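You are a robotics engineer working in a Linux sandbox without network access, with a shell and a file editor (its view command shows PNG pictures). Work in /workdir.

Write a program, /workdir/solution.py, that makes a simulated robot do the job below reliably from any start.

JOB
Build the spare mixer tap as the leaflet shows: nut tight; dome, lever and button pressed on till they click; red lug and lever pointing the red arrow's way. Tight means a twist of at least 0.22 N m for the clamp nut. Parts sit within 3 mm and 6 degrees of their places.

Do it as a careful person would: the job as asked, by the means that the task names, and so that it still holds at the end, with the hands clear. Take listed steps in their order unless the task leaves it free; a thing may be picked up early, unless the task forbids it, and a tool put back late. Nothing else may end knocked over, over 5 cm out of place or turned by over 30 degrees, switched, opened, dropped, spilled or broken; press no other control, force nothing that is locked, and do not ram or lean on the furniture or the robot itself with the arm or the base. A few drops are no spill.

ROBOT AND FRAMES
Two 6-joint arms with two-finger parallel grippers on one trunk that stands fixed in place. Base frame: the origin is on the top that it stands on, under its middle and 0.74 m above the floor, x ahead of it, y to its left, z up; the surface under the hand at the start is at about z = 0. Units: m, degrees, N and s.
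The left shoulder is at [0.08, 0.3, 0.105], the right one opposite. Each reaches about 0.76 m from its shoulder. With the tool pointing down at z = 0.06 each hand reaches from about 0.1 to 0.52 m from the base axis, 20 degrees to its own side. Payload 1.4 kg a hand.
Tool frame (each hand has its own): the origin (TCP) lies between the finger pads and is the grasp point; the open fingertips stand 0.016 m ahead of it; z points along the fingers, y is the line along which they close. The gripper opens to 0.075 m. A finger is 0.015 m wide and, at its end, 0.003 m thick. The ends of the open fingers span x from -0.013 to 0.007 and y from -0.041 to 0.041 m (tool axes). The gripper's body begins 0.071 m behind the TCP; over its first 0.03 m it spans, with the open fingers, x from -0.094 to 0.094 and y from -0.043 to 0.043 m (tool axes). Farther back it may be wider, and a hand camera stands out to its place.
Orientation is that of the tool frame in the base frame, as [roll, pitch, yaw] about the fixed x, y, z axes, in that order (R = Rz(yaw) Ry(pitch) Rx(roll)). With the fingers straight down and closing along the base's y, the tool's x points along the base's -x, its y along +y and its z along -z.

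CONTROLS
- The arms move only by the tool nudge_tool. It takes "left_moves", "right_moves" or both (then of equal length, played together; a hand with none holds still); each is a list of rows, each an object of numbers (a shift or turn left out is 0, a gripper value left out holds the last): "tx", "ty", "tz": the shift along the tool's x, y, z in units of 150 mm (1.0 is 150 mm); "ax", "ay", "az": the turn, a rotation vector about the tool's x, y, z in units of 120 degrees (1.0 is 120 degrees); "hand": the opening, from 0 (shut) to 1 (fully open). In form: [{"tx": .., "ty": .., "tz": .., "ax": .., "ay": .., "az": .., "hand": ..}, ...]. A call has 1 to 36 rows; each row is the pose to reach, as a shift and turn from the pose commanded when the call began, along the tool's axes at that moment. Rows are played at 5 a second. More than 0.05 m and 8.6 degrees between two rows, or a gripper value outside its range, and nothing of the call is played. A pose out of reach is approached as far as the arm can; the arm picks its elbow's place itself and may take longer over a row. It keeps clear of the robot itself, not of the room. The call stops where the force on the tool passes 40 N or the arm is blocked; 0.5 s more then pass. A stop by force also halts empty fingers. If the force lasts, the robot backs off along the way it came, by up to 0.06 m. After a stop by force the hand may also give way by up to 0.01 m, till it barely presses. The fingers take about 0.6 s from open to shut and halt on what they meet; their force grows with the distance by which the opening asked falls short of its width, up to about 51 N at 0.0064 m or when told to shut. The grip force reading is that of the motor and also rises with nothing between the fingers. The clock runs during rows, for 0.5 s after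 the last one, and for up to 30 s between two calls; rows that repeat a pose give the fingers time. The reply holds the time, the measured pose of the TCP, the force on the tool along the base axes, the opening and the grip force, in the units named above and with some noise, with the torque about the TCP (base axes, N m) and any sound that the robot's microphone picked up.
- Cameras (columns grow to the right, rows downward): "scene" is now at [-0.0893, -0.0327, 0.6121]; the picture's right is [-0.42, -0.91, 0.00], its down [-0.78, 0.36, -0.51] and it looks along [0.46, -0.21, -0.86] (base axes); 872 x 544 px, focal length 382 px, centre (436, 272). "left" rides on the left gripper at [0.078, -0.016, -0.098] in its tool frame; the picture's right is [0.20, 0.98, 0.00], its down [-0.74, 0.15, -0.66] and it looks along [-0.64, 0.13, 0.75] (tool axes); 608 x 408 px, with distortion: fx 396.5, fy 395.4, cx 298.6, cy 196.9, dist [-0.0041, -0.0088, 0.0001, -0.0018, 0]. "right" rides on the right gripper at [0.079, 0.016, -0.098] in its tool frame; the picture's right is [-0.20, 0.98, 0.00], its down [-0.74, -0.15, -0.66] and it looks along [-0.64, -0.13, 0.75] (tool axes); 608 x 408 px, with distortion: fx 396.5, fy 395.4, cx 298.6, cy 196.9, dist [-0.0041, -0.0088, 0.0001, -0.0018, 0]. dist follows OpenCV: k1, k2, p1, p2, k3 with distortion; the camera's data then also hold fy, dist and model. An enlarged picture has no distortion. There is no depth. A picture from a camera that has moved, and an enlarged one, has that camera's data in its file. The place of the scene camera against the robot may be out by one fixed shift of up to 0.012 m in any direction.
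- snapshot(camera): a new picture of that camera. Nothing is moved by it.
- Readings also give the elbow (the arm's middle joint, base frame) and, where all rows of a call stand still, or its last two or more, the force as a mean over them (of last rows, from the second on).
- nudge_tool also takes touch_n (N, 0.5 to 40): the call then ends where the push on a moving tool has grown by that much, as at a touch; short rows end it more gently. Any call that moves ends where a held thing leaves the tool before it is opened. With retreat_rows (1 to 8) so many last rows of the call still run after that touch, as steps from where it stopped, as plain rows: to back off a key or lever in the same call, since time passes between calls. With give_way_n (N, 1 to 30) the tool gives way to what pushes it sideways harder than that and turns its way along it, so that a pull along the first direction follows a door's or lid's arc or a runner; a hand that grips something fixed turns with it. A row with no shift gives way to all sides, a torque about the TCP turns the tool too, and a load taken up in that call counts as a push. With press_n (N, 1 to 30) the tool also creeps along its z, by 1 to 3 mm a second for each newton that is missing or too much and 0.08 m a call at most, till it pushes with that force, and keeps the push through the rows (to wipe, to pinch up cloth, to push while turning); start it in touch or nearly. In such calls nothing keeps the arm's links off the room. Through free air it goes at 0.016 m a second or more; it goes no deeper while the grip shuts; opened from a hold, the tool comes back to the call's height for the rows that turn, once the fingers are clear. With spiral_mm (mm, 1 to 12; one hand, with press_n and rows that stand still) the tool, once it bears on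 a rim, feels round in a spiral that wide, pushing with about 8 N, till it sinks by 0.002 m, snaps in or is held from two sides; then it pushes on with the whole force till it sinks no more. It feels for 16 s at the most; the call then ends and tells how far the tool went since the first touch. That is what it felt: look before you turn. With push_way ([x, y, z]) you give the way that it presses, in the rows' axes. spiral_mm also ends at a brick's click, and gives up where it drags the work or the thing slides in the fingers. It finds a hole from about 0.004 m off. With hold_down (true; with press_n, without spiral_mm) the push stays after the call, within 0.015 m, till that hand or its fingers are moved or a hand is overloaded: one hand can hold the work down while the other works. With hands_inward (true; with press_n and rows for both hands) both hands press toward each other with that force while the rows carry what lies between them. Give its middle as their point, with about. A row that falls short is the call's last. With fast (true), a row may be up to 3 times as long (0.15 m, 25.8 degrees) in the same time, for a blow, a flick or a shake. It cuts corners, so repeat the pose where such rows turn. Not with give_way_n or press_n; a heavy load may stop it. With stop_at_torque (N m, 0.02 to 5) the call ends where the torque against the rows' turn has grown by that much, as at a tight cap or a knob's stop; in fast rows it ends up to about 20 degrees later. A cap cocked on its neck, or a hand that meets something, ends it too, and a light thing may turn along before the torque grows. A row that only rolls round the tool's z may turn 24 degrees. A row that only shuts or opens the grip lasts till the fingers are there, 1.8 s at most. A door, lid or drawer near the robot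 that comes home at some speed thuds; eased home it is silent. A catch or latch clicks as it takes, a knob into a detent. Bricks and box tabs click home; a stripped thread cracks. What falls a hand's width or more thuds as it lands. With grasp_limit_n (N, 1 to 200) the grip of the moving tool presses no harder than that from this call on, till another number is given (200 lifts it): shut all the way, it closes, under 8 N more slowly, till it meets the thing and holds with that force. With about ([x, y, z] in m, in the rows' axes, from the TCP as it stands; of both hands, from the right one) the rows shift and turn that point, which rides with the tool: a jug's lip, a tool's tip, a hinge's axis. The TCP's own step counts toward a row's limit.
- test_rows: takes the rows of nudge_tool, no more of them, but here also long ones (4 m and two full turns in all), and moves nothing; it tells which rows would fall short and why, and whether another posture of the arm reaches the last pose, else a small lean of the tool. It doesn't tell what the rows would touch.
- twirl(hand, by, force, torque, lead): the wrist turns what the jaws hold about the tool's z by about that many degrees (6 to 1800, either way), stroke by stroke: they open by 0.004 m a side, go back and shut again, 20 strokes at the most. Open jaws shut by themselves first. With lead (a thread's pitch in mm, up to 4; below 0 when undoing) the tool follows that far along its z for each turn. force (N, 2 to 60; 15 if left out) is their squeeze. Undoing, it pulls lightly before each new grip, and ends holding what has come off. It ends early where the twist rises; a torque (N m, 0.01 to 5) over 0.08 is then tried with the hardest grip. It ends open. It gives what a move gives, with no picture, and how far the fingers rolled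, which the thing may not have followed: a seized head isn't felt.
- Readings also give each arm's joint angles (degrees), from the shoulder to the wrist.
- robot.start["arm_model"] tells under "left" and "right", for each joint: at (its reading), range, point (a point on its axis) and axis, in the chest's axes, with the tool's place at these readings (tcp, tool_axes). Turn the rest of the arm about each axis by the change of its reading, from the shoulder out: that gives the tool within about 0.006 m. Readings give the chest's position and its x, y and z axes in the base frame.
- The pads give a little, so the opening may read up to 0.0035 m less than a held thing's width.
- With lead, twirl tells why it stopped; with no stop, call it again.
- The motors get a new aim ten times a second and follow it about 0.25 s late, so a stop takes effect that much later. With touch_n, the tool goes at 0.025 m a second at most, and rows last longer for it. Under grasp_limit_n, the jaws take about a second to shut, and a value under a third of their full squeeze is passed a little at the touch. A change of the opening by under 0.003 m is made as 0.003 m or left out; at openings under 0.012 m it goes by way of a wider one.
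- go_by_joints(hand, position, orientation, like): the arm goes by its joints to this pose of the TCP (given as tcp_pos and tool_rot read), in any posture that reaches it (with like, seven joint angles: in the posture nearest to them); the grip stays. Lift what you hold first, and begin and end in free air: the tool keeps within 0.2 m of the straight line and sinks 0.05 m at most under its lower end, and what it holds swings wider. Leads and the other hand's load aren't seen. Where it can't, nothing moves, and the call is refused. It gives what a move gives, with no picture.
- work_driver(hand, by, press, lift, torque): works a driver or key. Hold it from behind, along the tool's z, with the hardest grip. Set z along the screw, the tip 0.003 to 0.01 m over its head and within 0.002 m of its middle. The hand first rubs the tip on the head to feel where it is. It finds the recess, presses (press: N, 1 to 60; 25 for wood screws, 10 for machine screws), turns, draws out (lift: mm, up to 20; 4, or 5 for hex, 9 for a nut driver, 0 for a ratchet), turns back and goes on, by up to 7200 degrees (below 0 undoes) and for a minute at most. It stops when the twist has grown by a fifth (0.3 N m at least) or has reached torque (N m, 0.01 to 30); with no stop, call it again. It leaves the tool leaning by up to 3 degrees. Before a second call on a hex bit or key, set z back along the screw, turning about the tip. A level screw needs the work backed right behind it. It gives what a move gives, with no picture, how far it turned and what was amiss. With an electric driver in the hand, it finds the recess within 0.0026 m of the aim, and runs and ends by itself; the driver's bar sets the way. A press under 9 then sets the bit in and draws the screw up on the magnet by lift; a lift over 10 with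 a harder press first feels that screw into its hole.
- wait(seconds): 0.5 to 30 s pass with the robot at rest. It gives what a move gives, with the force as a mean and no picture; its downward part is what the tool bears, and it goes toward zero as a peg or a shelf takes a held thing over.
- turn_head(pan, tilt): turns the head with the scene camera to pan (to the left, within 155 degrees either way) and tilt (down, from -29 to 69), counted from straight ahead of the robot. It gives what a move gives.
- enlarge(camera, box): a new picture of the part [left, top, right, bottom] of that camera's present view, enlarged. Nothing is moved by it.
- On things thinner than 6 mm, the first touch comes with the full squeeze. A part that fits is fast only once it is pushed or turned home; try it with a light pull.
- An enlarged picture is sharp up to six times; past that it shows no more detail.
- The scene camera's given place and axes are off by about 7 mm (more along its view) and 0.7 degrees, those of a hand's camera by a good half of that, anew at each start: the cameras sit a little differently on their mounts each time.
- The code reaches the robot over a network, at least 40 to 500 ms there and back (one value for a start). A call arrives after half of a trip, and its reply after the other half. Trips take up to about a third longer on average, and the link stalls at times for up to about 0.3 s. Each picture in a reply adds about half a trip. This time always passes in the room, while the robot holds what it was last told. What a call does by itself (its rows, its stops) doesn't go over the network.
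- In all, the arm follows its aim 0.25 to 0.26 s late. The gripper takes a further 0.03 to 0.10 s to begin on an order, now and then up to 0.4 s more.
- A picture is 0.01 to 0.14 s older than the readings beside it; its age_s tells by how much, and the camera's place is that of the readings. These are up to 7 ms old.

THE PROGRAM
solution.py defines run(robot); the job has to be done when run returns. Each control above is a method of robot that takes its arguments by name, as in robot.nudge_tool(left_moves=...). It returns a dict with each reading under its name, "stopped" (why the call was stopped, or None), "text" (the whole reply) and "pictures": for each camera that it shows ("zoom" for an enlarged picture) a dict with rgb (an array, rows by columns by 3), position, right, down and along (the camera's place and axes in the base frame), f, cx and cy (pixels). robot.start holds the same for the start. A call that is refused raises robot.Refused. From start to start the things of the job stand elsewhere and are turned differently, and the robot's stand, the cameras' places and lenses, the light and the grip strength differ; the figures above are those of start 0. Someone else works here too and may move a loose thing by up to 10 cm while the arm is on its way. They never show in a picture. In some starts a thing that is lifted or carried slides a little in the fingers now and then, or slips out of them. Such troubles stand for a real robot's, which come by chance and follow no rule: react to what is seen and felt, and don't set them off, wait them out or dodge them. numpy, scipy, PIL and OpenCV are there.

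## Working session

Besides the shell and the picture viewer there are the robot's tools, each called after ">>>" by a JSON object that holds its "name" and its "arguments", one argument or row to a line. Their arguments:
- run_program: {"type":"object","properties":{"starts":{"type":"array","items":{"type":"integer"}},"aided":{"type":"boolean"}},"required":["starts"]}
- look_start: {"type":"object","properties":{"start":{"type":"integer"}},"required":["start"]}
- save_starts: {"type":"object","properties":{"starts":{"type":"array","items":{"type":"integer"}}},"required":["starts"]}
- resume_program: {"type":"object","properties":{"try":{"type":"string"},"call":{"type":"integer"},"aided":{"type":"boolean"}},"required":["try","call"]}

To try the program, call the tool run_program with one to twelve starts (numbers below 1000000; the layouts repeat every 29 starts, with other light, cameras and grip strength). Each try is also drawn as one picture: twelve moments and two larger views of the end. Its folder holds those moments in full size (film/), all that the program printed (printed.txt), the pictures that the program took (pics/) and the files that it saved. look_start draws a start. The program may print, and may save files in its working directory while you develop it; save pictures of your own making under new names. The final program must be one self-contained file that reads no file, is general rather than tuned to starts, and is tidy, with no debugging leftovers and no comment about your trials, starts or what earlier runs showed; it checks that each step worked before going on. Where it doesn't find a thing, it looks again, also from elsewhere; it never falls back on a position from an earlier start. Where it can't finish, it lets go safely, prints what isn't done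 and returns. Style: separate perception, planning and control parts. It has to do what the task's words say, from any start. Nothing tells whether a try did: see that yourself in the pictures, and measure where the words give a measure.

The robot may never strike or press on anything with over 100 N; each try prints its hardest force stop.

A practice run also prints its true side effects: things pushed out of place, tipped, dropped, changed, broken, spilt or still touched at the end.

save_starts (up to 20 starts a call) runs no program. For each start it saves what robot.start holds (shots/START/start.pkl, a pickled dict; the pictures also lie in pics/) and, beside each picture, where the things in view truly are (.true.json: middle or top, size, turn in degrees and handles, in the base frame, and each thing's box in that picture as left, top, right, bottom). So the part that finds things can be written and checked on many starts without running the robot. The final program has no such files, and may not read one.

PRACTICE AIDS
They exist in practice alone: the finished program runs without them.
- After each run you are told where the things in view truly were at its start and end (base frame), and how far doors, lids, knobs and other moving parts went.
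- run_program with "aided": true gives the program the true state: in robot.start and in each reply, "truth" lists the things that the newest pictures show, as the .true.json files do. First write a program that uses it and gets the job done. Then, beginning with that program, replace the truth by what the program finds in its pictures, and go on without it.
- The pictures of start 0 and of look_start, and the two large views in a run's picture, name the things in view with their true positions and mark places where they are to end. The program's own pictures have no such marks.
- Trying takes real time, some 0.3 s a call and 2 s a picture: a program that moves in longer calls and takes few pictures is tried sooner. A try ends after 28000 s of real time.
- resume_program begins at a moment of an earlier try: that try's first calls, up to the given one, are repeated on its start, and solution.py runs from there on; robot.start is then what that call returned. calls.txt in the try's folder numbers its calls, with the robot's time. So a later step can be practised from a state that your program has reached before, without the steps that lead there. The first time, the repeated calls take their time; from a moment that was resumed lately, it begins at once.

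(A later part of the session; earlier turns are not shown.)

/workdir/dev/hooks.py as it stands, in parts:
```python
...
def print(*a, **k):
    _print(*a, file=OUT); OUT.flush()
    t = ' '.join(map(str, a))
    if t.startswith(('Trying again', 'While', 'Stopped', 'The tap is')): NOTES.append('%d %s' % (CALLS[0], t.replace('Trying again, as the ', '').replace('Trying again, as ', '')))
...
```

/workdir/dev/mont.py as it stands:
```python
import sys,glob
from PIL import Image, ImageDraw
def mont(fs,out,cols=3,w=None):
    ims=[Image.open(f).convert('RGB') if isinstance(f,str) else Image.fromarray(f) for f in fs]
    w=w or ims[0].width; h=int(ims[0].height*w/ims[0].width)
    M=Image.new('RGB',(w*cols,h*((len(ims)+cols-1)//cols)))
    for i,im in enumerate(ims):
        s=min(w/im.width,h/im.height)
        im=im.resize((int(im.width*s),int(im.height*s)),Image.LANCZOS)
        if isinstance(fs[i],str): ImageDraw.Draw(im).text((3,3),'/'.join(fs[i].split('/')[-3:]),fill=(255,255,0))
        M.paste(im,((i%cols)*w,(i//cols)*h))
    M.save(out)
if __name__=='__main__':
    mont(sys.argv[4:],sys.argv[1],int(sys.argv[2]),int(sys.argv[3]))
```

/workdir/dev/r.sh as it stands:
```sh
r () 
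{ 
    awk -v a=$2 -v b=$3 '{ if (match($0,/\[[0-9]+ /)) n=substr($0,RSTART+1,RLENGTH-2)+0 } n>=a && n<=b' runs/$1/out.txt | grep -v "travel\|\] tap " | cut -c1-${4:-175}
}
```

>>> {"name": "run_program", "arguments": {
  "starts": [95,101,102,103,104,105,106,107,108,109,110,111],
  "aided": false
}}

```text
start 95: the program ran to its end; ended at 879 s after 505 calls; force stops 0; side effects: none; picture: runs/037_start95/film.png
truly, at the start (base frame, m): mixer tap body middle [0.269, 0.002, 0.064], turned -90.0 degrees; deck gasket middle [0.254, 0.299, 0.016], turned -4.0 degrees; deck plate middle [0.261, 0.39, 0.02], turned -4.0 degrees; bearing ring middle [0.164, -0.242, 0.004], turned -78.0 degrees; swivel spout middle [0.378, -0.304, 0.077], turned 0.0 degrees; bearing ring middle [0.131, 0.029, 0.004], turned 117.0 degrees; tap cartridge middle [0.214, -0.335, 0.026], turned -75.0 degrees; clamp nut middle [0.4, -0.06, 0.009], turned 10.0 degrees; dome cover middle [0.605, -0.237, 0.013], turned -48.0 degrees; steel lever middle [0.282, -0.337, 0.017], turned -15.0 degrees; lever button middle [0.219, -0.194, 0.005], turned -28.0 degrees; spout stand middle [0.378, -0.298, 0.029], turned -90.0 degrees; plate rest middle [0.257, 0.345, 0.007], turned -94.0 degrees; leaflet middle [0.554, 0.07, 0.133], turned -90.0 degrees
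truly, at the end (base frame, m): mixer tap body middle [0.269, 0.002, 0.064], turned -90.0 degrees; deck gasket middle [0.268, 0.002, 0.043], turned -90.0 degrees; deck plate middle [0.269, 0.002, 0.051], turned -90.0 degrees; bearing ring middle [0.268, 0.002, 0.11], turned -76.0 degrees; swivel spout middle [0.182, 0.001, 0.125], turned -89.0 degrees; bearing ring middle [0.269, 0.002, 0.06], turned 158.0 degrees; tap cartridge middle [0.268, 0.002, 0.131], turned -91.0 degrees; clamp nut middle [0.269, 0.002, 0.126], turned 14.0 degrees; dome cover middle [0.269, 0.002, 0.127], turned 11.0 degrees; steel lever middle [0.244, 0.002, 0.159], turned -91.0 degrees; lever button middle [0.269, 0.002, 0.169], turned -20.0 degrees
done 10 505 The tap is built.

start 101: the program ran to its end; ended at 856 s after 478 calls; force stops 0; side effects: none; picture: runs/037_start101/film.png
truly, at the start (base frame, m): mixer tap body middle [0.318, 0.235, 0.064], turned 86.0 degrees; deck gasket middle [0.359, 0.493, 0.016], turned 11.0 degrees; deck plate middle [0.341, 0.583, 0.02], turned 11.0 degrees; bearing ring middle [0.458, 0.087, 0.004], turned 58.0 degrees; swivel spout middle [0.52, -0.087, 0.077], turned 10.0 degrees; bearing ring middle [0.222, -0.243, 0.004], turned -101.0 degrees; tap cartridge middle [0.426, -0.034, 0.026], turned 85.0 degrees; clamp nut middle [0.136, -0.043, 0.009], turned 7.0 degrees; dome cover middle [0.146, 0.037, 0.013], turned 42.0 degrees; steel lever middle [0.108, -0.13, 0.017], turned -159.0 degrees; lever button middle [0.214, 0.028, 0.005], turned 150.0 degrees; leaflet middle [0.604, 0.27, 0.133], turned -90.0 degrees; plate rest middle [0.35, 0.538, 0.007], turned -79.0 degrees; spout stand middle [0.519,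 -0.081, 0.029], turned -80.0 degrees
truly, at the end (base frame, m): mixer tap body middle [0.318, 0.235, 0.064], turned 86.0 degrees; deck gasket middle [0.318, 0.235, 0.043], turned -94.0 degrees; deck plate middle [0.318, 0.236, 0.051], turned -94.0 degrees; bearing ring middle [0.317, 0.235, 0.06], turned 4.0 degrees; swivel spout middle [0.404, 0.23, 0.125], turned 87.0 degrees; bearing ring middle [0.318, 0.235, 0.11], turned -45.0 degrees; dome cover middle [0.318, 0.235, 0.127], turned 97.0 degrees; steel lever middle [0.343, 0.233, 0.159], turned 86.0 degrees; lever button middle [0.318, 0.235, 0.169], turned -165.0 degrees
done 10 109 feel deck True | 173 feel spou False | 177 feel spou True | 182 feel spou True | 187 feel spou True | 478 The tap is built.

start 102: the program ran to its end; ended at 886 s after 466 calls; force stops 0; side effects: none; picture: runs/037_start102/film.png
truly, at the start (base frame, m): mixer tap body middle [0.306, 0.028, 0.064], turned -92.0 degrees; deck gasket middle [0.324, 0.274, 0.016], turned -6.0 degrees; deck plate middle [0.334, 0.365, 0.02], turned -6.0 degrees; bearing ring middle [0.204, -0.205, 0.004], turned -103.0 degrees; swivel spout middle [0.62, -0.302, 0.023], turned 31.0 degrees; bearing ring middle [0.235, -0.39, 0.004], turned -79.0 degrees; tap cartridge middle [0.444, -0.052, 0.026], turned 168.0 degrees; clamp nut middle [0.338, -0.225, 0.009], turned -111.0 degrees; dome cover middle [0.346, -0.375, 0.013], turned 127.0 degrees; steel lever middle [0.069, -0.097, 0.017], turned -37.0 degrees; lever button middle [0.14, -0.179, 0.005], turned -62.0 degrees; plate rest middle [0.329, 0.319, 0.007], turned -96.0 degrees; spout stand middle [0.523, -0.304, 0.029], turned -76.0 degrees;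 leaflet middle [0.59, 0.142, 0.133], turned -89.0 degrees
truly, at the end (base frame, m): mixer tap body middle [0.306, 0.028, 0.064], turned -92.0 degrees; deck gasket middle [0.306, 0.029, 0.043], turned -92.0 degrees; deck plate middle [0.306, 0.029, 0.051], turned -92.0 degrees; bearing ring middle [0.306, 0.028, 0.06], turned -69.0 degrees; swivel spout middle [0.219, 0.03, 0.125], turned -91.0 degrees; bearing ring middle [0.305, 0.028, 0.11], turned 31.0 degrees; tap cartridge middle [0.304, 0.028, 0.131], turned -92.0 degrees; dome cover middle [0.306, 0.028, 0.127], turned -165.0 degrees; steel lever middle [0.281, 0.029, 0.159], turned -92.0 degrees; lever button middle [0.306, 0.028, 0.169], turned -33.0 degrees
done 10 225 feel bear True | 466 The tap is built.

start 103: the program ran to its end; ended at 183 s after 139 calls; force stops 0; side effects: none; picture: runs/037_start103/film.png
truly, at the start (base frame, m): mixer tap body middle [0.254, 0.195, 0.064], turned -144.0 degrees; deck gasket middle [0.537, 0.3, 0.016], turned -36.0 degrees; deck plate middle [0.59, 0.375, 0.02], turned -36.0 degrees; bearing ring middle [0.134, -0.102, 0.004], turned 83.0 degrees; swivel spout middle [0.461, 0.133, 0.023], turned 133.0 degrees; bearing ring middle [0.305, 0.019, 0.004], turned -64.0 degrees; tap cartridge middle [0.351, -0.21, 0.026], turned 0.0 degrees; clamp nut middle [0.058, 0.093, 0.009], turned 106.0 degrees; dome cover middle [0.235, -0.058, 0.013], turned -163.0 degrees; steel lever middle [-0.021, -0.114, 0.017], turned -136.0 degrees; lever button middle [0.342, -0.298, 0.005], turned -167.0 degrees; spout stand middle [0.253, -0.175, 0.029], turned -135.0 degrees; plate rest middle [0.563, 0.337, 0.007], turned -126.0 degrees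; leaflet middle [0.618, -0.024, 0.133], turned -135.0 degrees
truly, at the end (base frame, m): mixer tap body middle [0.303, 0.236, 0.064], turned -143.0 degrees; deck gasket middle [0.537, 0.3, 0.016], turned -36.0 degrees; deck plate middle [0.59, 0.375, 0.02], turned -36.0 degrees; bearing ring middle [0.134, -0.102, 0.004], turned 83.0 degrees; swivel spout middle [0.461, 0.133, 0.023], turned 133.0 degrees; bearing ring middle [0.305, 0.019, 0.004], turned -64.0 degrees; tap cartridge middle [0.351, -0.21, 0.026], turned 0.0 degrees; clamp nut middle [0.058, 0.093, 0.009], turned 106.0 degrees; dome cover middle [0.235, -0.058, 0.013], turned -163.0 degrees; steel lever middle [-0.021, -0.114, 0.017], turned -136.0 degrees; lever button middle [0.342, -0.298, 0.005], turned -167.0 degrees
done 0 46 left camera did not find the board. | 77 left camera did not find the board. | 107 left camera did not find the board. | 139 Stopped, as the left camera did not find the board. Not done: gasket, deck plate, bearing ring, spout, bearing ring, cartridge, clamp nut, dome, lever, button.

start 104: the program ran to its end; ended at 910 s after 455 calls; force stops 0; side effects: none; picture: runs/037_start104/film.png
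truly, at the start (base frame, m): mixer tap body middle [0.245, 0.022, 0.064], turned 141.0 degrees; deck gasket middle [0.319, 0.293, 0.016], turned 20.0 degrees; deck plate middle [0.287, 0.379, 0.02], turned 20.0 degrees; bearing ring middle [0.295, -0.194, 0.004], turned 174.0 degrees; swivel spout middle [0.567, -0.328, 0.048], turned -164.0 degrees; bearing ring middle [0.304, -0.337, 0.004], turned -135.0 degrees; tap cartridge middle [0.2, -0.244, 0.026], turned 157.0 degrees; clamp nut middle [0.387, -0.233, 0.009], turned -96.0 degrees; dome cover middle [0.311, -0.452, 0.013], turned -98.0 degrees; steel lever middle [0.39, -0.326, 0.017], turned -174.0 degrees; lever button middle [0.132, -0.201, 0.005], turned -136.0 degrees; plate rest middle [0.303, 0.336, 0.007], turned -70.0 degrees; spout stand middle [0.519, -0.301, 0.029], turned -92.0 degrees; leaflet middle [0.582, 0.122, 0.133], turned -85.0 degrees
truly, at the end (base frame, m): mixer tap body middle [0.245, 0.022, 0.064], turned 141.0 degrees; deck gasket middle [0.245, 0.023, 0.043], turned -38.0 degrees; deck plate middle [0.245, 0.023, 0.051], turned -39.0 degrees; bearing ring middle [0.245, 0.022, 0.06], turned -166.0 degrees; swivel spout middle [0.299, 0.09, 0.125], turned 142.0 degrees; bearing ring middle [0.246, 0.022, 0.11], turned -74.0 degrees; tap cartridge middle [0.247, 0.024, 0.131], turned 143.0 degrees; clamp nut middle [0.245, 0.022, 0.126], turned -51.0 degrees; dome cover middle [0.245, 0.022, 0.127], turned -6.0 degrees; steel lever middle [0.261, 0.042, 0.159], turned 141.0 degrees; lever button middle [0.246, 0.023, 0.169], turned -45.0 degrees
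done 10 107 feel deck True | 138 feel bear False | 455 The tap is built.

start 105: the program ran to its end; ended at 809 s after 465 calls; force stops 0; side effects: none; picture: runs/037_start105/film.png
truly, at the start (base frame, m): mixer tap body middle [0.311, 0.197, 0.064], turned -95.0 degrees; deck gasket middle [0.229, 0.466, 0.016], turned -21.0 degrees; deck plate middle [0.262, 0.551, 0.02], turned -21.0 degrees; bearing ring middle [0.23, -0.153, 0.004], turned 110.0 degrees; swivel spout middle [0.481, -0.118, 0.077], turned -24.0 degrees; bearing ring middle [0.351, -0.048, 0.004], turned 61.0 degrees; tap cartridge middle [0.484, 0.087, 0.026], turned -88.0 degrees; clamp nut middle [0.358, -0.251, 0.009], turned 89.0 degrees; dome cover middle [0.314, -0.146, 0.013], turned -143.0 degrees; steel lever middle [0.144, -0.068, 0.017], turned -90.0 degrees; lever button middle [0.067, 0.154, 0.005], turned 156.0 degrees; leaflet middle [0.555, 0.352, 0.133], turned -87.0 degrees; spout stand middle [0.483, -0.112, 0.029], turned -114.0 degrees; plate rest middle [0.245, 0.508, 0.007], turned -111.0 degrees
truly, at the end (base frame, m): mixer tap body middle [0.311, 0.197, 0.064], turned -95.0 degrees; deck gasket middle [0.311, 0.197, 0.043], turned -94.0 degrees; deck plate middle [0.311, 0.197, 0.051], turned -94.0 degrees; bearing ring middle [0.31, 0.197, 0.11], turned 86.0 degrees; swivel spout middle [0.225, 0.205, 0.125], turned -95.0 degrees; bearing ring middle [0.311, 0.196, 0.06], turned -5.0 degrees; tap cartridge middle [0.309, 0.197, 0.131], turned -95.0 degrees; clamp nut middle [0.311, 0.197, 0.126], turned 110.0 degrees; dome cover middle [0.311, 0.197, 0.127], turned -157.0 degrees; steel lever middle [0.286, 0.199, 0.159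], turned -95.0 degrees; lever button middle [0.311, 0.197, 0.169], turned 119.0 degrees; leaflet middle [0.555, 0.352, 0.133], turned -87.0 degrees
done 10 99 feel deck True | 165 feel spou True | 465 The tap is built.

start 106: the program ran to its end; ended at 931 s after 594 calls; force stops 0; side effects: none; picture: runs/037_start106/film.png
truly, at the start (base frame, m): mixer tap body middle [0.344, 0.004, 0.064], turned -72.0 degrees; deck gasket middle [0.269, 0.254, 0.016], turned -5.0 degrees; deck plate middle [0.277, 0.345, 0.02], turned -5.0 degrees; bearing ring middle [0.322, -0.233, 0.004], turned -137.0 degrees; swivel spout middle [0.318, -0.455, 0.023], turned -8.0 degrees; bearing ring middle [0.289, -0.325, 0.004], turned 9.0 degrees; tap cartridge middle [0.235, -0.253, 0.026], turned 125.0 degrees; clamp nut middle [0.17, -0.334, 0.009], turned 145.0 degrees; dome cover middle [0.145, -0.202, 0.013], turned 124.0 degrees; steel lever middle [0.144, -0.042, 0.017], turned 177.0 degrees; lever button middle [0.175, -0.404, 0.005], turned 65.0 degrees; plate rest middle [0.273, 0.299, 0.007], turned -95.0 degrees; leaflet middle [0.594, 0.059, 0.133], turned -89.0 degrees; flat screen middle [0.305, -0.975, 0.011], turned -90.0 degrees; spout stand middle [0.453, -0.295, 0.029], turned -90.0 degrees
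truly, at the end (base frame, m): mixer tap body middle [0.344, 0.004, 0.064], turned -72.0 degrees; deck gasket middle [0.343, 0.005, 0.043], turned -73.0 degrees; deck plate middle [0.343, 0.005, 0.051], turned -72.0 degrees; bearing ring middle [0.344, 0.004, 0.06], turned -54.0 degrees; swivel spout middle [0.261, -0.02, 0.125], turned -73.0 degrees; bearing ring middle [0.343, 0.004, 0.11], turned 66.0 degrees; tap cartridge middle [0.342, 0.004, 0.131], turned -73.0 degrees; dome cover middle [0.344, 0.004, 0.127], turned -159.0 degrees; steel lever middle [0.319, -0.003, 0.159], turned -72.0 degrees; lever button middle [0.343, 0.004, 0.169], turned -126.0 degrees
done 10 80 feel gask True | 97 deck plate cannot be fitted as it is held. | 397 left arm was stopped: out of reach. | 468 lever cannot be fitted as it is held. | 493 lever slipped out of the fingers. | 594 The tap is built.

start 107: the program ran to its end; ended at 983 s after 528 calls; force stops 0; side effects: none; picture: runs/037_start107/film.png
truly, at the start (base frame, m): mixer tap body middle [0.233, 0.055, 0.064], turned -5.0 degrees; deck gasket middle [0.271, 0.276, 0.016], turned -14.0 degrees; deck plate middle [0.293, 0.365, 0.02], turned -14.0 degrees; bearing ring middle [0.382, -0.348, 0.004], turned -125.0 degrees; swivel spout middle [0.474, -0.312, 0.077], turned -3.0 degrees; bearing ring middle [0.113, -0.436, 0.004], turned -86.0 degrees; tap cartridge middle [0.211, -0.363, 0.026], turned 47.0 degrees; clamp nut middle [0.411, -0.116, 0.009], turned -73.0 degrees; dome cover middle [0.374, -0.26, 0.013], turned -159.0 degrees; steel lever middle [0.243, -0.106, 0.017], turned -97.0 degrees; lever button middle [0.289, -0.183, 0.005], turned 81.0 degrees; spout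 stand middle [0.474, -0.305, 0.029], turned -93.0 degrees; plate rest middle [0.282, 0.321, 0.007], turned -104.0 degrees; leaflet middle [0.571, 0.093, 0.133], turned -91.0 degrees
truly, at the end (base frame, m): mixer tap body middle [0.233, 0.055, 0.064], turned -5.0 degrees; deck gasket middle [0.233, 0.055, 0.043], turned 175.0 degrees; deck plate middle [0.232, 0.055, 0.051], turned -5.0 degrees; bearing ring middle [0.233, 0.056, 0.06], turned -121.0 degrees; swivel spout middle [0.224, -0.03, 0.125], turned -6.0 degrees; bearing ring middle [0.232, 0.055, 0.109], turned 12.0 degrees; dome cover middle [0.233, 0.055, 0.127], turned -93.0 degrees; steel lever middle [0.231, 0.03, 0.159], turned -5.0 degrees; lever button middle [0.233, 0.055, 0.169], turned 136.0 degrees
done 10 104 feel gask True | 164 feel bear False | 170 feel bear False | 473 button slipped out of the fingers. | 528 The tap is built.

start 108: the program ran to its end; ended at 922 s after 481 calls; force stops 0; side effects: none; picture: runs/037_start108/film.png
truly, at the start (base frame, m): mixer tap body middle [0.319, 0.027, 0.064], turned -96.0 degrees; deck gasket middle [0.256, 0.286, 0.016], turned -9.0 degrees; deck plate middle [0.271, 0.377, 0.02], turned -9.0 degrees; bearing ring middle [0.148, -0.101, 0.004], turned -22.0 degrees; swivel spout middle [0.538, -0.278, 0.031], turned -84.0 degrees; bearing ring middle [0.309, -0.21, 0.004], turned -167.0 degrees; tap cartridge middle [0.451, 0.076, 0.026], turned -80.0 degrees; clamp nut middle [0.26, -0.303, 0.009], turned 25.0 degrees; dome cover middle [0.326, -0.487, 0.013], turned 17.0 degrees; steel lever middle [0.171, -0.453, 0.017], turned -34.0 degrees; lever button middle [0.16, -0.002, 0.005], turned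 -2.0 degrees; plate rest middle [0.264, 0.332, 0.007], turned -99.0 degrees; spout stand middle [0.463, -0.32, 0.029], turned -102.0 degrees; leaflet middle [0.604, 0.07, 0.133], turned -90.0 degrees
truly, at the end (base frame, m): mixer tap body middle [0.319, 0.027, 0.064], turned -96.0 degrees; deck gasket middle [0.319, 0.026, 0.043], turned -95.0 degrees; deck plate middle [0.319, 0.026, 0.051], turned -96.0 degrees; bearing ring middle [0.319, 0.027, 0.11], turned 17.0 degrees; swivel spout middle [0.233, 0.036, 0.125], turned -96.0 degrees; bearing ring middle [0.319, 0.027, 0.06], turned -124.0 degrees; tap cartridge middle [0.317, 0.027, 0.131], turned -96.0 degrees; clamp nut middle [0.319, 0.027, 0.126], turned 25.0 degrees; dome cover middle [0.319, 0.027, 0.127], turned 112.0 degrees; steel lever middle [0.294, 0.029, 0.159], turned -96.0 degrees; lever button middle [0.319, 0.027, 0.169], turned -7.0 degrees
done 10 137 bearing ring is not where it was. | 169 feel bear True | 248 feel bear True | 481 The tap is built.

start 109: the program ran to its end; ended at 709 s after 448 calls; force stops 0; side effects: none; picture: runs/037_start109/film.png
truly, at the start (base frame, m): mixer tap body middle [0.282, 0.014, 0.064], turned -38.0 degrees; deck gasket middle [0.269, 0.286, 0.016], turned -12.0 degrees; deck plate middle [0.288, 0.376, 0.02], turned -12.0 degrees; bearing ring middle [0.337, -0.217, 0.004], turned -140.0 degrees; swivel spout middle [0.475, -0.234, 0.024], turned -81.0 degrees; bearing ring middle [0.34, -0.451, 0.004], turned 64.0 degrees; tap cartridge middle [0.332, -0.31, 0.026], turned 3.0 degrees; clamp nut middle [0.15, -0.306, 0.009], turned 100.0 degrees; dome cover middle [0.534, -0.32, 0.013], turned -142.0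 degrees; steel lever middle [0.218, -0.431, 0.017], turned 166.0 degrees; lever button middle [0.177, -0.22, 0.005], turned -152.0 degrees; plate rest middle [0.278, 0.331, 0.007], turned -102.0 degrees; leaflet middle [0.591, 0.148, 0.133], turned -88.0 degrees; spout stand middle [0.445, -0.284, 0.029], turned -89.0 degrees
truly, at the end (base frame, m): mixer tap body middle [0.282, 0.014, 0.064], turned -38.0 degrees; deck gasket middle [0.282, 0.014, 0.043], turned -38.0 degrees; deck plate middle [0.282, 0.015, 0.051], turned -38.0 degrees; bearing ring middle [0.282, 0.013, 0.11], turned -87.0 degrees; swivel spout middle [0.228, -0.054, 0.125], turned -39.0 degrees; bearing ring middle [0.282, 0.014, 0.06], turned 143.0 degrees; tap cartridge middle [0.281, 0.013, 0.131], turned -37.0 degrees; dome cover middle [0.282, 0.014, 0.127], turned -69.0 degrees; steel lever middle [0.267, -0.006, 0.159], turned -38.0 degrees; lever button middle [0.282, 0.014, 0.169], turned -141.0 degrees
done 10 121 feel deck True | 448 The tap is built.

start 110: the program ran to its end; ended at 766 s after 476 calls; force stops 0; side effects: none; picture: runs/037_start110/film.png
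truly, at the start (base frame, m): mixer tap body middle [0.315, 0.107, 0.064], turned -99.0 degrees; deck gasket middle [0.246, 0.382, 0.016], turned 2.0 degrees; deck plate middle [0.243, 0.474, 0.02], turned 2.0 degrees; bearing ring middle [0.163, -0.119, 0.004], turned 99.0 degrees; swivel spout middle [0.442, -0.218, 0.077], turned 0.0 degrees; bearing ring middle [0.332, -0.387, 0.004], turned 180.0 degrees; tap cartridge middle [0.091, -0.017, 0.026], turned 18.0 degrees; clamp nut middle [0.328, -0.271, 0.009], turned -54.0 degrees; dome cover middle [0.069, -0.105, 0.013], turned 67.0 degrees; steel lever middle [0.187, -0.302, 0.017], turned -93.0 degrees; lever button middle [0.568, -0.169, 0.005], turned -175.0 degrees; spout stand middle [0.441, -0.212, 0.029], turned -91.0 degrees; leaflet middle [0.575, 0.228, 0.133], turned -89.0 degrees; plate rest middle [0.244, 0.428, 0.007], turned -88.0 degrees
truly, at the end (base frame, m): mixer tap body middle [0.315, 0.107, 0.064], turned -99.0 degrees; deck gasket middle [0.315, 0.107, 0.043], turned 81.0 degrees; deck plate middle [0.314, 0.108, 0.051], turned -99.0 degrees; bearing ring middle [0.315, 0.107, 0.06], turned 147.0 degrees; swivel spout middle [0.23, 0.123, 0.125], turned -100.0 degrees; bearing ring middle [0.315, 0.108, 0.11], turned -101.0 degrees; clamp nut middle [0.315, 0.107, 0.126], turned -17.0 degrees; dome cover middle [0.315, 0.107, 0.127], turned 127.0 degrees; steel lever middle [0.291, 0.112, 0.159], turned -100.0 degrees; lever button middle [0.315, 0.107, 0.169], turned -134.0 degrees
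done 10 476 The tap is built.

start 111: the program ran to its end; ended at 799 s after 443 calls; force stops 0; side effects: none; picture: runs/037_start111/film.png
truly, at the start (base frame, m): mixer tap body middle [0.32, 0.121, 0.064], turned 94.0 degrees; deck gasket middle [0.357, 0.384, 0.016], turned -16.0 degrees; deck plate middle [0.382, 0.472, 0.02], turned -16.0 degrees; bearing ring middle [0.307, -0.294, 0.004], turned -164.0 degrees; swivel spout middle [0.468, -0.307, 0.023], turned -29.0 degrees; bearing ring middle [0.46, 0.075, 0.004], turned -19.0 degrees; tap cartridge middle [0.185, 0.181, 0.026], turned 105.0 degrees; clamp nut middle [0.116, 0.023, 0.009], turned 92.0 degrees; dome cover middle [0.278, -0.098, 0.013], turned -102.0 degrees; steel lever middle [0.147, -0.167, 0.017], turned -81.0 degrees; lever button middle [0.12, 0.134, 0.005], turned -176.0 degrees; spout stand middle [0.437, -0.223, 0.029], turned -93.0 degrees; plate rest middle [0.369, 0.428, 0.007], turned -106.0 degrees; leaflet middle [0.604, 0.17, 0.133], turned -90.0 degrees
truly, at the end (base frame, m): mixer tap body middle [0.32, 0.121, 0.064], turned 94.0 degrees; deck gasket middle [0.32, 0.122, 0.043], turned -86.0 degrees; deck plate middle [0.321, 0.12, 0.051], turned -86.0 degrees; bearing ring middle [0.32, 0.121, 0.11], turned -106.0 degrees; swivel spout middle [0.406, 0.125, 0.125], turned 92.0 degrees; bearing ring middle [0.32, 0.121, 0.06], turned 36.0 degrees; tap cartridge middle [0.322, 0.121, 0.131], turned 94.0 degrees; clamp nut middle [0.32, 0.121, 0.126], turned 121.0 degrees; dome cover middle [0.32, 0.121, 0.127], turned -80.0 degrees; steel lever middle [0.345, 0.123, 0.159], turned 94.0 degrees; lever button middle [0.32, 0.121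, 0.169], turned 168.0 degrees
done 10 443 The tap is built.
```

```bash
cd /workdir; . dev/r.sh; r 037_start103 0 80 170 | grep -v fingers; cat src/i_survey.py
```

```text
[5 11s] front board 0.94 344 [247.2  199.15   3.33] 126 0 [-7.8   2.15  3.33  0.34  0.16 -1.22]
[7 11s] board 0.95 344 [ 4.8  -2.12 -2.2  -0.22 -0.25  0.17]
[9 11s] front leaflet 0.83 358 [603.14 -15.65   5.83] -45 0 [-5.86 -5.65  5.83 -0.09  0.42 -0.49]
[10 11s] front spout stand 0.92 370 [ 303.64 -113.97    1.92] -135 1 [-4.22 -3.83  1.92 -0.1   0.5  -0.22]
[11 11s] front plate rest 0.34 134 [559.91 343.16  -1.14] 54 0 [-1.09 -0.84 -1.14 -0.06 -0.01  1.84]
[12 11s] front deck plate 0.86 338 [593.65 384.72   6.9 ] 53 1 [-6.35  4.72  6.9  -1.35 -0.16  0.73]
[13 11s] front gasket 0.94 389 [531.58 304.75  14.03] 54 0 [-2.42  2.75  0.03 -0.06 -0.04  1.82]
[14 11s] front spout 0.90 276 [373.45  65.51  18.71] 43 31 [-11.19  -3.13   6.41  -0.76   0.59  -2.36]
[15 11s] front clamp nut 0.81 308 [51.39 97.22  8.53] -0 0 [-2.61 -0.78  8.53  0.22 -0.32 -0.  ]
[16 11s] front cartridge 0.83 272 [ 344.08 -202.21    2.71] -90 0 [ 5.08  1.23  2.71 -0.29 -0.06  0.22]
[17 11s] front button 0.99 166 [ 339.09 -294.5    -2.93] -0 0 [ 0.09 -2.5  -2.93 -0.02  0.01 -0.  ]
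[18 11s] front lever 0.87 319 [  -8.18 -126.61   -2.06] 133 0 [-1.89  0.1  -2.06  0.34  0.21 -1.51]
[19 11s] front dome 0.81 298 [226.3  -52.61   6.75] 0 1 [-4.7  -0.61  6.75  0.03  1.05  0.  ]
[20 11s] front bearing ring 0.87 354 [292.89  23.47  11.6 ] -0 0 [-4.11  0.47 11.6  -0.06  0.05 -0.  ]
[21 11s] front bearing ring 0.83 344 [124.67 -95.16  12.32] 0 0 [-4.33  1.84 12.32 -0.04  0.31  0.  ]
== survey [21 11s] lack [] 422 69
[26 30s] mount 0.65 [-3.47 -1.25  1.69  0.18 -0.09  0.1 ]
[28 34s] board 0.43 76 [23.9  10.7   5.97 -0.03  6.33  0.02]
[30 36s] board 0.45 113 [27.7   3.31  1.38 -1.68  5.97  3.11]
[32 41s] board 0.24 42 [10.36 -2.65  3.2   0.49  3.51  1.53]
[34 43s] board 0.24 43 [12.11 -2.4   5.97  2.54  3.59  1.75]
[36 46s] board 0.22 34 [14.55 -2.18  2.09  1.05  3.72  1.47]
[38 48s] board 0.27 46 [7.52 2.84 1.83 0.98 4.13 1.89]
[40 50s] board 0.31 46 [7.46 3.08 8.07 1.21 2.35 3.8 ]
[42 53s] board 0.30 44 [11.73  0.55  4.51  0.66  3.56  1.7 ]
[44 56s] board 0.29 60 [ 9.08 -3.4   4.    1.37  4.99  1.16]
[46 58s] board 0.26 48 [11.31 -0.74  4.14  2.33  3.8   0.52]
Trying again, as the left camera did not find the board.
[50 63s] front board 0.36 130 [262.53 214.45  -0.34] 127 0 [13.33 14.01 -0.34 -0.18 -0.3   0.43]
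[51 63s] front board 0.96 346 [298.37 241.41  -0.03] 127 0 [-0.01 -0.    0.01 -0.04  0.08 -0.01]
== survey [52 63s] lack [] 215 22
[57 72s] mount 0.62 [ 0.07  0.08  0.01  0.01 -0.03  0.04]
[59 75s] board 0.34 61 [14.52 -9.5  -8.81  3.52  3.15  4.44]
[61 78s] board 0.37 59 [11.15 -4.96 -6.69  5.14  1.6   3.86]
[63 81s] board 0.26 45 [ 16.03 -12.83  -8.5    4.92   6.17  -1.  ]
[65 83s] board 0.32 54 [ 15.75 -14.68  -6.61   3.45   5.75  -1.9 ]
[67 86s] board 0.28 47 [ 18.49 -10.43 -14.49   2.63   4.52   2.41]
[69 88s] board 0.29 48 [ -6.69 -10.94   1.87   4.66  -2.11  -1.74]
[71 91s] board 0.39 61 [  6.16 -11.66  -8.93   4.94   2.8    1.54]
[73 94s] board 0.35 55 [  6.45 -11.39  -8.62   2.43   4.14   2.2 ]
[75 96s] board 0.36 58 [ 5.94 -7.72 -7.89  3.54  2.55  1.3 ]
[77 98s] board 0.35 59 [  7.44  -8.94 -12.84   2.62   4.82   4.07]
Trying again, as the left camera did not find the board.


# ======================================================================================
# PERCEPTION: keeping the room up to date
# ======================================================================================

AHEAD = (-10, 57)
LOOKS = (AHEAD, (-48, 55), (30, 55))


class Surveyor:
    """Finds the things on the mat and measures those on the tap, while the arms are parked."""

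    def __init__(self, worker):
        self.worker, self.room, self.head = worker, worker.room, worker.head
        self.mat_points, self.forgotten, self.views = np.zeros((0, 2)), [], 0
        self.cells = self.odds = self.before = None

    def face_board(self):
        if self.head.angles != AHEAD:
            self.head.turn(*AHEAD)

    def lacking(self):
        """The patterns of the things whose places are not known."""
        return [pattern for pattern in PATTERNS if sum(t.shape is pattern.shape for t in self.room.things) < pattern.count]

    def lying(self):
        """The things that are neither fitted nor held."""
        return [thing for thing in self.room.things
                if not thing.fitted and all(thing is not hand.load for hand in self.worker.hands.values())]

    def forget(self, thing):
        self.room.things.remove(thing)
        self.forgotten.append(thing)

    def chart(self, view):
        """Sorts a view into paints, leaving out the robot and what lies beyond the mat."""
        chart, hands = Chart(view), self.worker.hands.values()
        if self.room.board is None or self.head.angles not in self.head.errors:
            self.mat_points = np.vstack([self.mat_points, chart.mat_points()])
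            if len(self.mat_points) < 8:
                raise Missing("the mat does not show")
            self.room.set_mat(mat_borders(self.mat_points))
        chart.hide_robot([TRUNK_FOOT] + [solid for hand in hands for solid in self.room.arm_solids(hand.side, hand.q())])
        chart.hide_beyond(self.room.mat)
        for hand in hands:
            chart.hide(fingers_at(hand.opening()), hand.tool())
            if hand.load is not None:
                chart.hide(hand.load.shape.mesh, hand.part())
        return chart

    def may_have_fallen(self, shape):
        return shape not in FIXTURES and any(thing.shape is shape for thing in self.forgotten)

    def examine(self, eye, pattern, poses, itself=None):
        """Looks closely at a place where a thing may lie; gives its pose if it does."""
        shape, room = pattern.shape, self.room
        fallen, others = self.may_have_fallen(shape), [thing for thing in room.things if thing is not itself]
        view = eye.picture(np.vstack([apply(T, shape.skin) + (0.03 if fallen else 0.015) * way
                                      for T in poses for way in CORNERS]))
        blockers = view.fingers + [(thing.shape.mesh, inv(view.T) @ thing.T) for thing in others]
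        T, fit = identify(view, pattern, poses, blockers, room.supports(itself), fallen)
        points = apply(T, shape.mesh.vertices)
        plausible = shape in FIXTURES or (
                view.inside(view.project(points)).mean() > 0.6 and points[:, 2].min() > -0.005
                and all(norm(thing.middle() - apply(T, shape.middle)) > 0.014 or thing.fitted
                        for thing in others if thing.shape not in FIXTURES))
        if fallen and shape is not SPOUT and tilt_of(T) > 3 * DEG:
            plausible &= min(fit.support, fit.coverage()[1]) > 0.6
        return T if fit.support > pattern.least and fit.count > 60 and plausible else None

    def search(self, eye, chart, pattern):
        """Yields the poses of such things that a chart shows."""
        for (poses, _), _ in zip(chart.search(pattern), range(3 + pattern.count)):
            T = self.examine(eye, pattern, poses + self.on_supports(chart.view, pattern.shape, poses))
            if T is not None:
                yield T

    def on_supports(self, view, shape, poses):
        """The poses on top of other things that look much like these on the mat."""
        found = []
        for where, half, rounding in self.room.supports() if self.may_have_fallen(shape) else ():
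            rays = [view.T[:3, 3] - apply(T, shape.middle) for T in poses]
            higher = [pose(ray * (where[2, 3] + half[2]) / ray[2]) @ T for ray, T in zip(rays, poses)]
            found += [T for T in higher
                      if distance([(where, half, rounding)], apply(T, shape.middle)[None])[0] < min(shape.top, FAR)]
        return found

    def find_board(self):
        """Finds the board for the first time; that sight of it levels the base frame."""
        for angles in LOOKS:
            for T in self.search(self.head, self.chart(self.head.turn(*angles)), BOARD_PATTERN):
                self.room.board = Thing(BOARD, T, fitted=True)
                self.room.things.append(self.room.board)
                return self.look(angles)
        raise Missing("the board was not found")

    def check_board(self):
        """Makes sure that the board stands where it stood, or finds where it has been pushed."""
        view, known = self.look(AHEAD), self.room.board.T
        T = self.examine(self.head, BOARD_PATTERN, [known], self.room.board)
        if T is None:
            rough, _ = locate(view, self.room.tap_mesh(), known, [0.1, 0.1, 0.002, 0.01, 0.01, 0.2], [], 0.12,
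                              np.arange(-4, 5) * 0.08)
            T = self.examine(self.head, BOARD_PATTERN, [rough], self.room.board)
        if T is None:
            raise Missing("the board is not where it was")
        T = min((T, T @ turn_z(math.pi)), key=lambda T: norm(offset(known, T)[3:]))
        if norm(offset(known, T) * (1, 1, 1, 0, 0, 0.1)) > 0.002:
            self.room.move_board(T)

    def look(self, angles):
        """The whole view at this pan and tilt, where the camera's error is measured on the board once."""
        view = self.head.turn(*angles)
        if angles not in self.head.errors:
            self.chart(view)
            close = self.head.picture(apply(self.room.board.T, BOARD.skin))
            seen, fit = sight_board(close, self.room.board, [], False)
            error = inv(close.told) @ (self.room.board.T @ inv(seen) if fit.support > 0.5 else close.T)
            self.head.errors[angles] = error
            view.T = self.head.camera()
        return view

    def in_view(self, chart, thing):
        points = apply(thing.T, thing.shape.skin)
        shown = chart.shows(points)
        for other in self.room.things:
            if other is not thing:
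                shown &= ~other.shape.mesh.hides(apply(inv(other.T), chart.view.T[:3, 3]), apply(inv(other.T), points))
        return shown.mean() > 0.7

    def recheck(self, chart, doubted):
        """Measures anew the things whose paints do not show where they should, and those of the doubted shape."""
        for thing in self.lying():
            pattern = PATTERN_OF[thing.shape]
            if not self.room.on_tap(thing.T) and self.in_view(chart, thing) \
                    and (thing.shape is doubted or chart.match(pattern, thing.T) < 0.58):
                T = self.examine(self.head, pattern, [thing.T], thing)
                if T is None:
                    self.forget(thing)
                else:
                    thing.T = T

    def add_found(self, eye, chart, patterns):
        for pattern in patterns:
            for T in self.search(eye, chart, pattern):
                self.room.things.append(Thing(pattern.shape, T))
                if pattern.shape not in (STAND, REST):
                    chart.hide(pattern.shape.mesh, T)
                if pattern not in self.lacking():
                    break

    def take_in(self, eye, view, doubted=None):
        """Forgets what is no longer where a view should show it, and adds what it shows of the lacking things."""
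        chart = self.chart(view)
        if eye is self.head:
            self.recheck(chart, doubted)
        for thing in self.room.things:
            if thing.shape not in (STAND, REST):
                chart.hide(thing.shape.mesh, thing.T)
        self.add_found(eye, chart, self.lacking())
        self.weigh_cells(chart, eye is self.head)

    def weigh_cells(self, chart, from_afar):
        """A lacking thing is not where the mat shows bare, and likelier where something unknown shows, unless close
        looks keep failing to tell what that is."""
        spots = self.cells + lattice((-0.009, 0, 0.009), (-0.009, 0, 0.009), 0)[:, None]
        shown, bare = (np.array([chart.shows(points, paint) for points in spots]) for paint in (None, "mat"))
        odd = (shown & ~bare).any(0) & (self.odds > 0)
        self.odds[odd] = np.where(from_afar | (self.odds[odd] == 1), 4, 0.4 * self.odds[odd])
        self.odds[bare.all(0)] = 0

    def survey(self, step=None):
        """Brings the room up to date with the scene camera; the parts for this step are found anew."""
        if self.room.board is None:
            self.find_board()
        else:
            self.check_board()
        for thing in self.lying():
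            if thing.lost or (step and self.room.on_tap(thing.T) and not self.inspect(thing, step)):
                self.forget(thing)
        self.cells = self.room.mat_cells()
        self.odds = np.ones(len(self.cells))
        for old in [thing for thing in self.forgotten if step and thing.shape is step.shape][-1:]:
            self.trace_back(Thing(old.shape, old.T), step)
        for angles in LOOKS:
            self.take_in(self.head, self.look(angles), step.shape if step and angles == AHEAD else None)
            if not self.lacking():
                break
        self.face_board()

    def remember(self, step):
        """Keeps a view of the room as it is, against which the part of this step will stand out if it falls."""
        if self.room.all(step.shape) and PATTERN_OF[step.shape] not in self.lacking():
            self.before = self.look(AHEAD)

    def trace_back(self, thing, step):
        """Looks for a lost part on the tap, then wherever the room has changed, and then where it last lay."""
        pattern = PATTERN_OF[thing.shape]
        if pattern in self.lacking() and self.inspect(thing, step, 0.6):
            self.room.things.append(thing)
        if pattern in self.lacking() and self.before is not None:
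            chart = self.chart(self.look(AHEAD))
            chart.keep_changes(self.before)
            self.add_found(self.head, chart, [pattern])
        if pattern in self.lacking() and thing.T[2, 3] < 0.07:
            T = self.examine(self.head, pattern, [thing.T])
            self.room.things += [] if T is None else [Thing(thing.shape, T)]

    def search_by_hand(self, wanted):
        """Looks with the hands' cameras where the scene camera cannot, first near the last known places, for as
        long as one of the wanted shapes is lacking."""
        for seed in self.views + np.arange(20):
            weights = self.odds * (distance(self.room.solids(), self.cells) > 0.008)
            if not any(pattern.shape in wanted for pattern in self.lacking()) or not weights.any():
                break
            for old in [thing for thing in self.forgotten if thing.shape in wanted][-2:]:
                weights *= np.where(np.linalg.norm(self.cells[:, :2] - old.middle()[:2], axis=1) < 0.13, 5, 1)
            cells, weights = self.cells[weights > 0], weights[weights > 0]
            gain, q, hand = max(((*next_search_view(self.room.space(hand.side), cells, weights, seed), hand)
                                 for hand in self.worker.hands.values() if hand.load is None), key=lambda plan: plan[0])
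            if gain > 0:
                self.views += 1
                self.worker.park(but=hand)
                self.worker.travel(hand, q, FULL_OPENING)
                view = hand.picture()
                self.odds[np.linalg.norm(view.project(self.cells) - view.centre + (0, 60), axis=1) < 120] *= 0.7
                self.take_in(hand, view)
        self.worker.park()

    def inspect(self, thing, step, least=0.4):
        """Measures a part on the tap and puts its pose right; tells whether it is there at all."""
        board, shape = self.room.board.T, step.shape
        self.face_board()
        yaw = yaw_of(inv(board) @ thing.T)
        yaw = step.yaws[np.abs(wrap(step.yaws - yaw)).argmin()] if step.keyed else yaw
        rises = np.arange(-THREAD_RUN * (shape is NUT), min(step.entry - step.home, 0.03) + 0.002, 0.004)
        homes = [shift(z=step.home + rise) @ turn_z(yaw) for rise in rises]
        if shape is SPOUT:
            homes += [homes[0] @ turn_z(aside * DEG) for aside in (-12, -9, -6, -3, 3, 6, 9, 12)]
        view = self.head.picture(np.vstack([apply(board @ T, shape.skin) + 0.012 * way
                                            for T in homes for way in CORNERS]))
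        swing = {SPOUT: 0.15, CARTRIDGE: 0.06, LEVER: 0.06, GASKET: 0.02, PLATE: 0.02}.get(shape, 1e-4)
        T, fit = locate_on_tap(view, board, self.room.tap_mesh([thing]), shape, homes, swing, [])
        if fit.support > least:
            thing.T = board @ T
        return fit.support > least
```

```bash
cd /workdir; cat runs/02[2-9]_start*/out.txt runs/037_start{95,101,102,104,105,106,107,108,109,110,111}/out.txt | grep "s\] board" | awk '{print $4, $5}' | sort -n | head -12 | tr '\n' ';'; echo; . dev/r.sh; r 037_start106 385 400 220; r 037_start108 130 146 170; grep -n "def next_board_view" -A22 src/f_planning.py
```

```text
0.12 31;0.12 32;0.14 27;0.14 36;0.14 36;0.17 25;0.19 38;0.20 48;0.21 28;0.21 32;0.54 143;0.62 278;
   [385 600s] fingers miss [ 0.72  0.94  0.76 -0.    0.12  0.49] F [ 1.2 -2.5  1.4] M [0.04 0.03 0.02] op 59.1 0.0
[388 606s] ontap clamp nut 0.74 232 [  0.43  -0.03 118.27   0.43   0.51  -0.  ]
== [389 606s] dome [ 143.15 -192.69    0.17] left 0.3  None
[392 613s] front dome 0.67 239 [ 139.39 -192.12    4.91] -0 0 [-3.76  0.57  4.74 -0.02  0.38 -0.  ]
   [395 616s] settled miss [ 2.14 -1.27  3.   -0.42 -0.09  0.25] F [1.5 0.8 3.7] M [-0.05  0.15  0.04] op 66.0 0.1
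  [397 618.1] None left hand out of reach, approached as far as the arm can: row 1 (row 1: the arm would meet the robot's body; short by 0.006 m and 0.0 degrees)
Trying again, as the left arm was stopped: out of reach.
   [131 230s] fingers miss [ 0.1 -0.2 -0.   0.  -0.   0. ] F [-0.3 -0.7  1.1] M [0.05 0.05 0.01] op 70.7 0.0
[134 237s] ontap deck plate 0.86 309 [  -0.04    0.23   45.41   -1.56   -0.25 -179.73]
== [135 237s] bearing ring [167.97 -98.23   0.22] right 1.1  None
== [135 237s] bearing ring [ 328.52 -207.05    0.03] right 1.1  None
[137 243s] front bearing ring 0.03 13 [159.77 -93.28   0.65] 0 0 [-8.2   4.95  0.42  0.   -0.07  0.  ]
Trying again, as the bearing ring is not where it was.
[141 250s] front board 0.94 463 [338.96  28.64  -0.16] 174 0 [ 0.1   0.01 -0.16 -0.01 -0.03 -0.01]
   forget bearing ring [167.97 -98.23   0.22]
[142 250s] ontap bearing ring 0.35 83 [  -0.13   -0.01   61.7     0.     -0.16 -174.14]
[144 250s] front bearing ring 0.76 314 [108.84 -99.4   11.87] -0 0 [-2.16  0.6  11.87 -0.14  0.25 -0.  ]
[144 250s] IDENT bearing ring 0.76 314 [ 112.32 -101.15   -0.13] t0
[146 250s] front bearing ring 0.82 335 [ 321.3  -203.47   11.1 ] -0 0 [-7.23  3.58 11.07 -0.03  0.22  0.  ]
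[146 250s] IDENT bearing ring 0.82 335 [ 328.48 -207.04    0.1 ] t0
329:def next_board_view(space, board, start, seed):
330-    """Joints from which a view of the board tells most about the arm, for little travel."""
331-    arm, mark = space.arm, (board.T @ POST_MARK)[:3, 3]
332-    q = viewpoints(space, mark, 0.17, 0.3, 0.045 if len(arm.sightings) < 2 else 0.025, seed)
333-    if not len(q):
334-        raise Trouble("the board cannot be seen from anywhere")
335-    rim = apply(board.T, BOARD.skin[np.abs(BOARD.skin[:, 2] - DECK * MM) < 1e-4])
336-    seen = carried(np.linalg.inv(arm.tool(q) @ arm.mount), rim)
337-    share = (np.abs(seen[..., :2]) < seen[..., 2:] * (0.72, 0.48)).all(-1).mean(1)
338-    known = arm.sensitivity(np.array([s[0] for s in arm.sightings]).reshape(-1, 6), mark).reshape(-1, len(arm.x))
339-    J = arm.sensitivity(q, mark)
340-    gain = np.linalg.slogdet(np.eye(len(arm.x)) + known.T @ known + J.transpose(0, 2, 1) @ J)[1]
341-    return q[np.argmax(gain - 0.8 * np.abs(q - start).max(1) + 12 * np.minimum(share, 0.75))]
342-
343-
344-# ======================================================================================
345-# PLANNING: the leaflet's steps, and the grasps with which each part gets home
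346-# ======================================================================================
347-
348-BACK_OFF = 0.045
349-HOVER = 0.007
350-PRESS_FORCES = (9, 14, 18, 22, 26, 30, 34)
351-MOST_LAG = 0.11
```

```bash
cd /workdir; grep "s\] board" runs/02[2-9]_start*/out.txt runs/037_start{95,101,102,104,105,106,107,108,109,110,111}/out.txt | awk '$4<0.72' | cut -c1-120 | head -30
```

```text
runs/022_start47/out.txt:[42 39s] board 0.12 32 [-14.59   7.85   0.76  -3.03  -2.58  -1.17]
runs/022_start47/out.txt:[44 41s] board 0.12 31 [-16.63  10.57  -1.89  -3.35  -3.03   2.02]
runs/022_start47/out.txt:[46 43s] board 0.14 36 [-16.88   9.98   2.31  -3.5   -3.61   1.12]
runs/022_start47/out.txt:[48 44s] board 0.14 36 [19.8  -2.93  0.73  0.98  5.61 -0.85]
runs/022_start47/out.txt:[50 46s] board 0.14 27 [-16.52 -13.96  -6.41   5.41  -4.3    2.05]
runs/022_start47/out.txt:[52 48s] board 0.21 28 [-8.24  7.87 -1.03 -3.2  -2.37 -1.14]
runs/022_start47/out.txt:[54 50s] board 0.21 32 [-16.07   8.39   4.19  -3.34  -2.32  -1.13]
runs/022_start47/out.txt:[56 52s] board 0.17 25 [-9.08 12.99 -1.84 -4.9  -2.9  -0.1 ]
runs/022_start47/out.txt:[58 54s] board 0.20 48 [-16.2   21.53  -0.95  -5.46  -2.28  -1.1 ]
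runs/022_start47/out.txt:[60 56s] board 0.19 38 [-6.21 13.36 -4.1  -2.67 -0.55 -0.51]
runs/022_start57/out.txt:[415 670s] board 0.64 232 [-2.52 -0.34  2.05  0.07 -0.16  0.12]
runs/022_start57/out.txt:[419 673s] board 0.62 278 [ 1.12  4.78 -1.7   0.09  0.06 -0.05]
runs/028_start72/out.txt:[576 1127s] board 0.63 211 [ 2.41 -6.24  1.12 -0.07  0.08 -0.03]
runs/028_start72/out.txt:[579 1131s] board 0.70 329 [-5.48  2.32 -1.41  0.01  0.06 -0.06]
runs/029_start88/out.txt:[539 872s] board 0.64 213 [-0.18  1.69 -1.41 -0.16 -0.14  0.04]
runs/029_start88/out.txt:[542 874s] board 0.65 329 [ 2.45  0.22  2.07  0.15  0.15 -0.05]
runs/029_start93/out.txt:[28 31s] board 0.54 143 [ 3.67  9.9   5.25 -3.14 -2.18  6.55]
```

```bash
cd /workdir; grep "s\] board" runs/029_start93/out.txt | head -11 | cut -c1-100; cd dev; cat > t1.py <<'E'
from lib import *
ims=[np.array(Image.open(f'../runs/{n}.jpg')) for n in ('029_start93/fit_028_board','037_start103/fit_028_board')]
mont(ims,'/tmp/a.png',2,608)
R=[]
for d in glob.glob('/workdir/runs/0[23][2-9]_start*/out.txt'):
    ls=[l for l in open(d) if 's] board' in l or 's] mount' in l]
    for a,b in zip(ls,ls[1:]):
        if 'mount' in a and float(b.split()[3])>.6:R.append([float(v) for v in b.split('[')[2].strip('] \n').split()])
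R=np.array(R);print(len(R),R.std(0),np.abs(R).max(0))
E
python t1.py
```

```text
[7 11s] board 0.92 502 [-3.87 -0.7  -8.06 -0.12  0.23 -0.15]
[28 31s] board 0.54 143 [ 3.67  9.9   5.25 -3.14 -2.18  6.55]
[30 34s] board 0.89 215 [-0.95  1.76  1.09 -0.39 -0.73 -0.78]
[32 40s] board 0.82 167 [ 2.96 -4.08 -0.61 -0.88  0.15  1.4 ]
[34 43s] board 0.89 271 [ 0.73  0.93 -0.15  0.02 -0.19  0.41]
[36 46s] board 0.87 201 [-2.04  1.11  0.55 -0.03 -0.06 -0.26]
[44 59s] board 0.91 211 [ 1.7  10.04  3.67  3.71  0.31 -1.35]
[46 63s] board 0.97 286 [ 2.08  0.23 -0.26  0.42 -0.4  -0.52]
[48 67s] board 0.88 210 [ 2.    0.93  1.55 -0.09 -0.35 -0.08]
[50 70s] board 0.91 228 [-1.21  1.32  2.06 -0.21  0.12  0.37]
[52 72s] board 0.92 250 [-2.22  0.43 -0.75 -0.25  0.24 -0.01]
87 [10.7117  5.9968  7.731   2.3037  1.6964  2.1542] [32.17 16.98 20.27  5.77  4.89  5.68]
```

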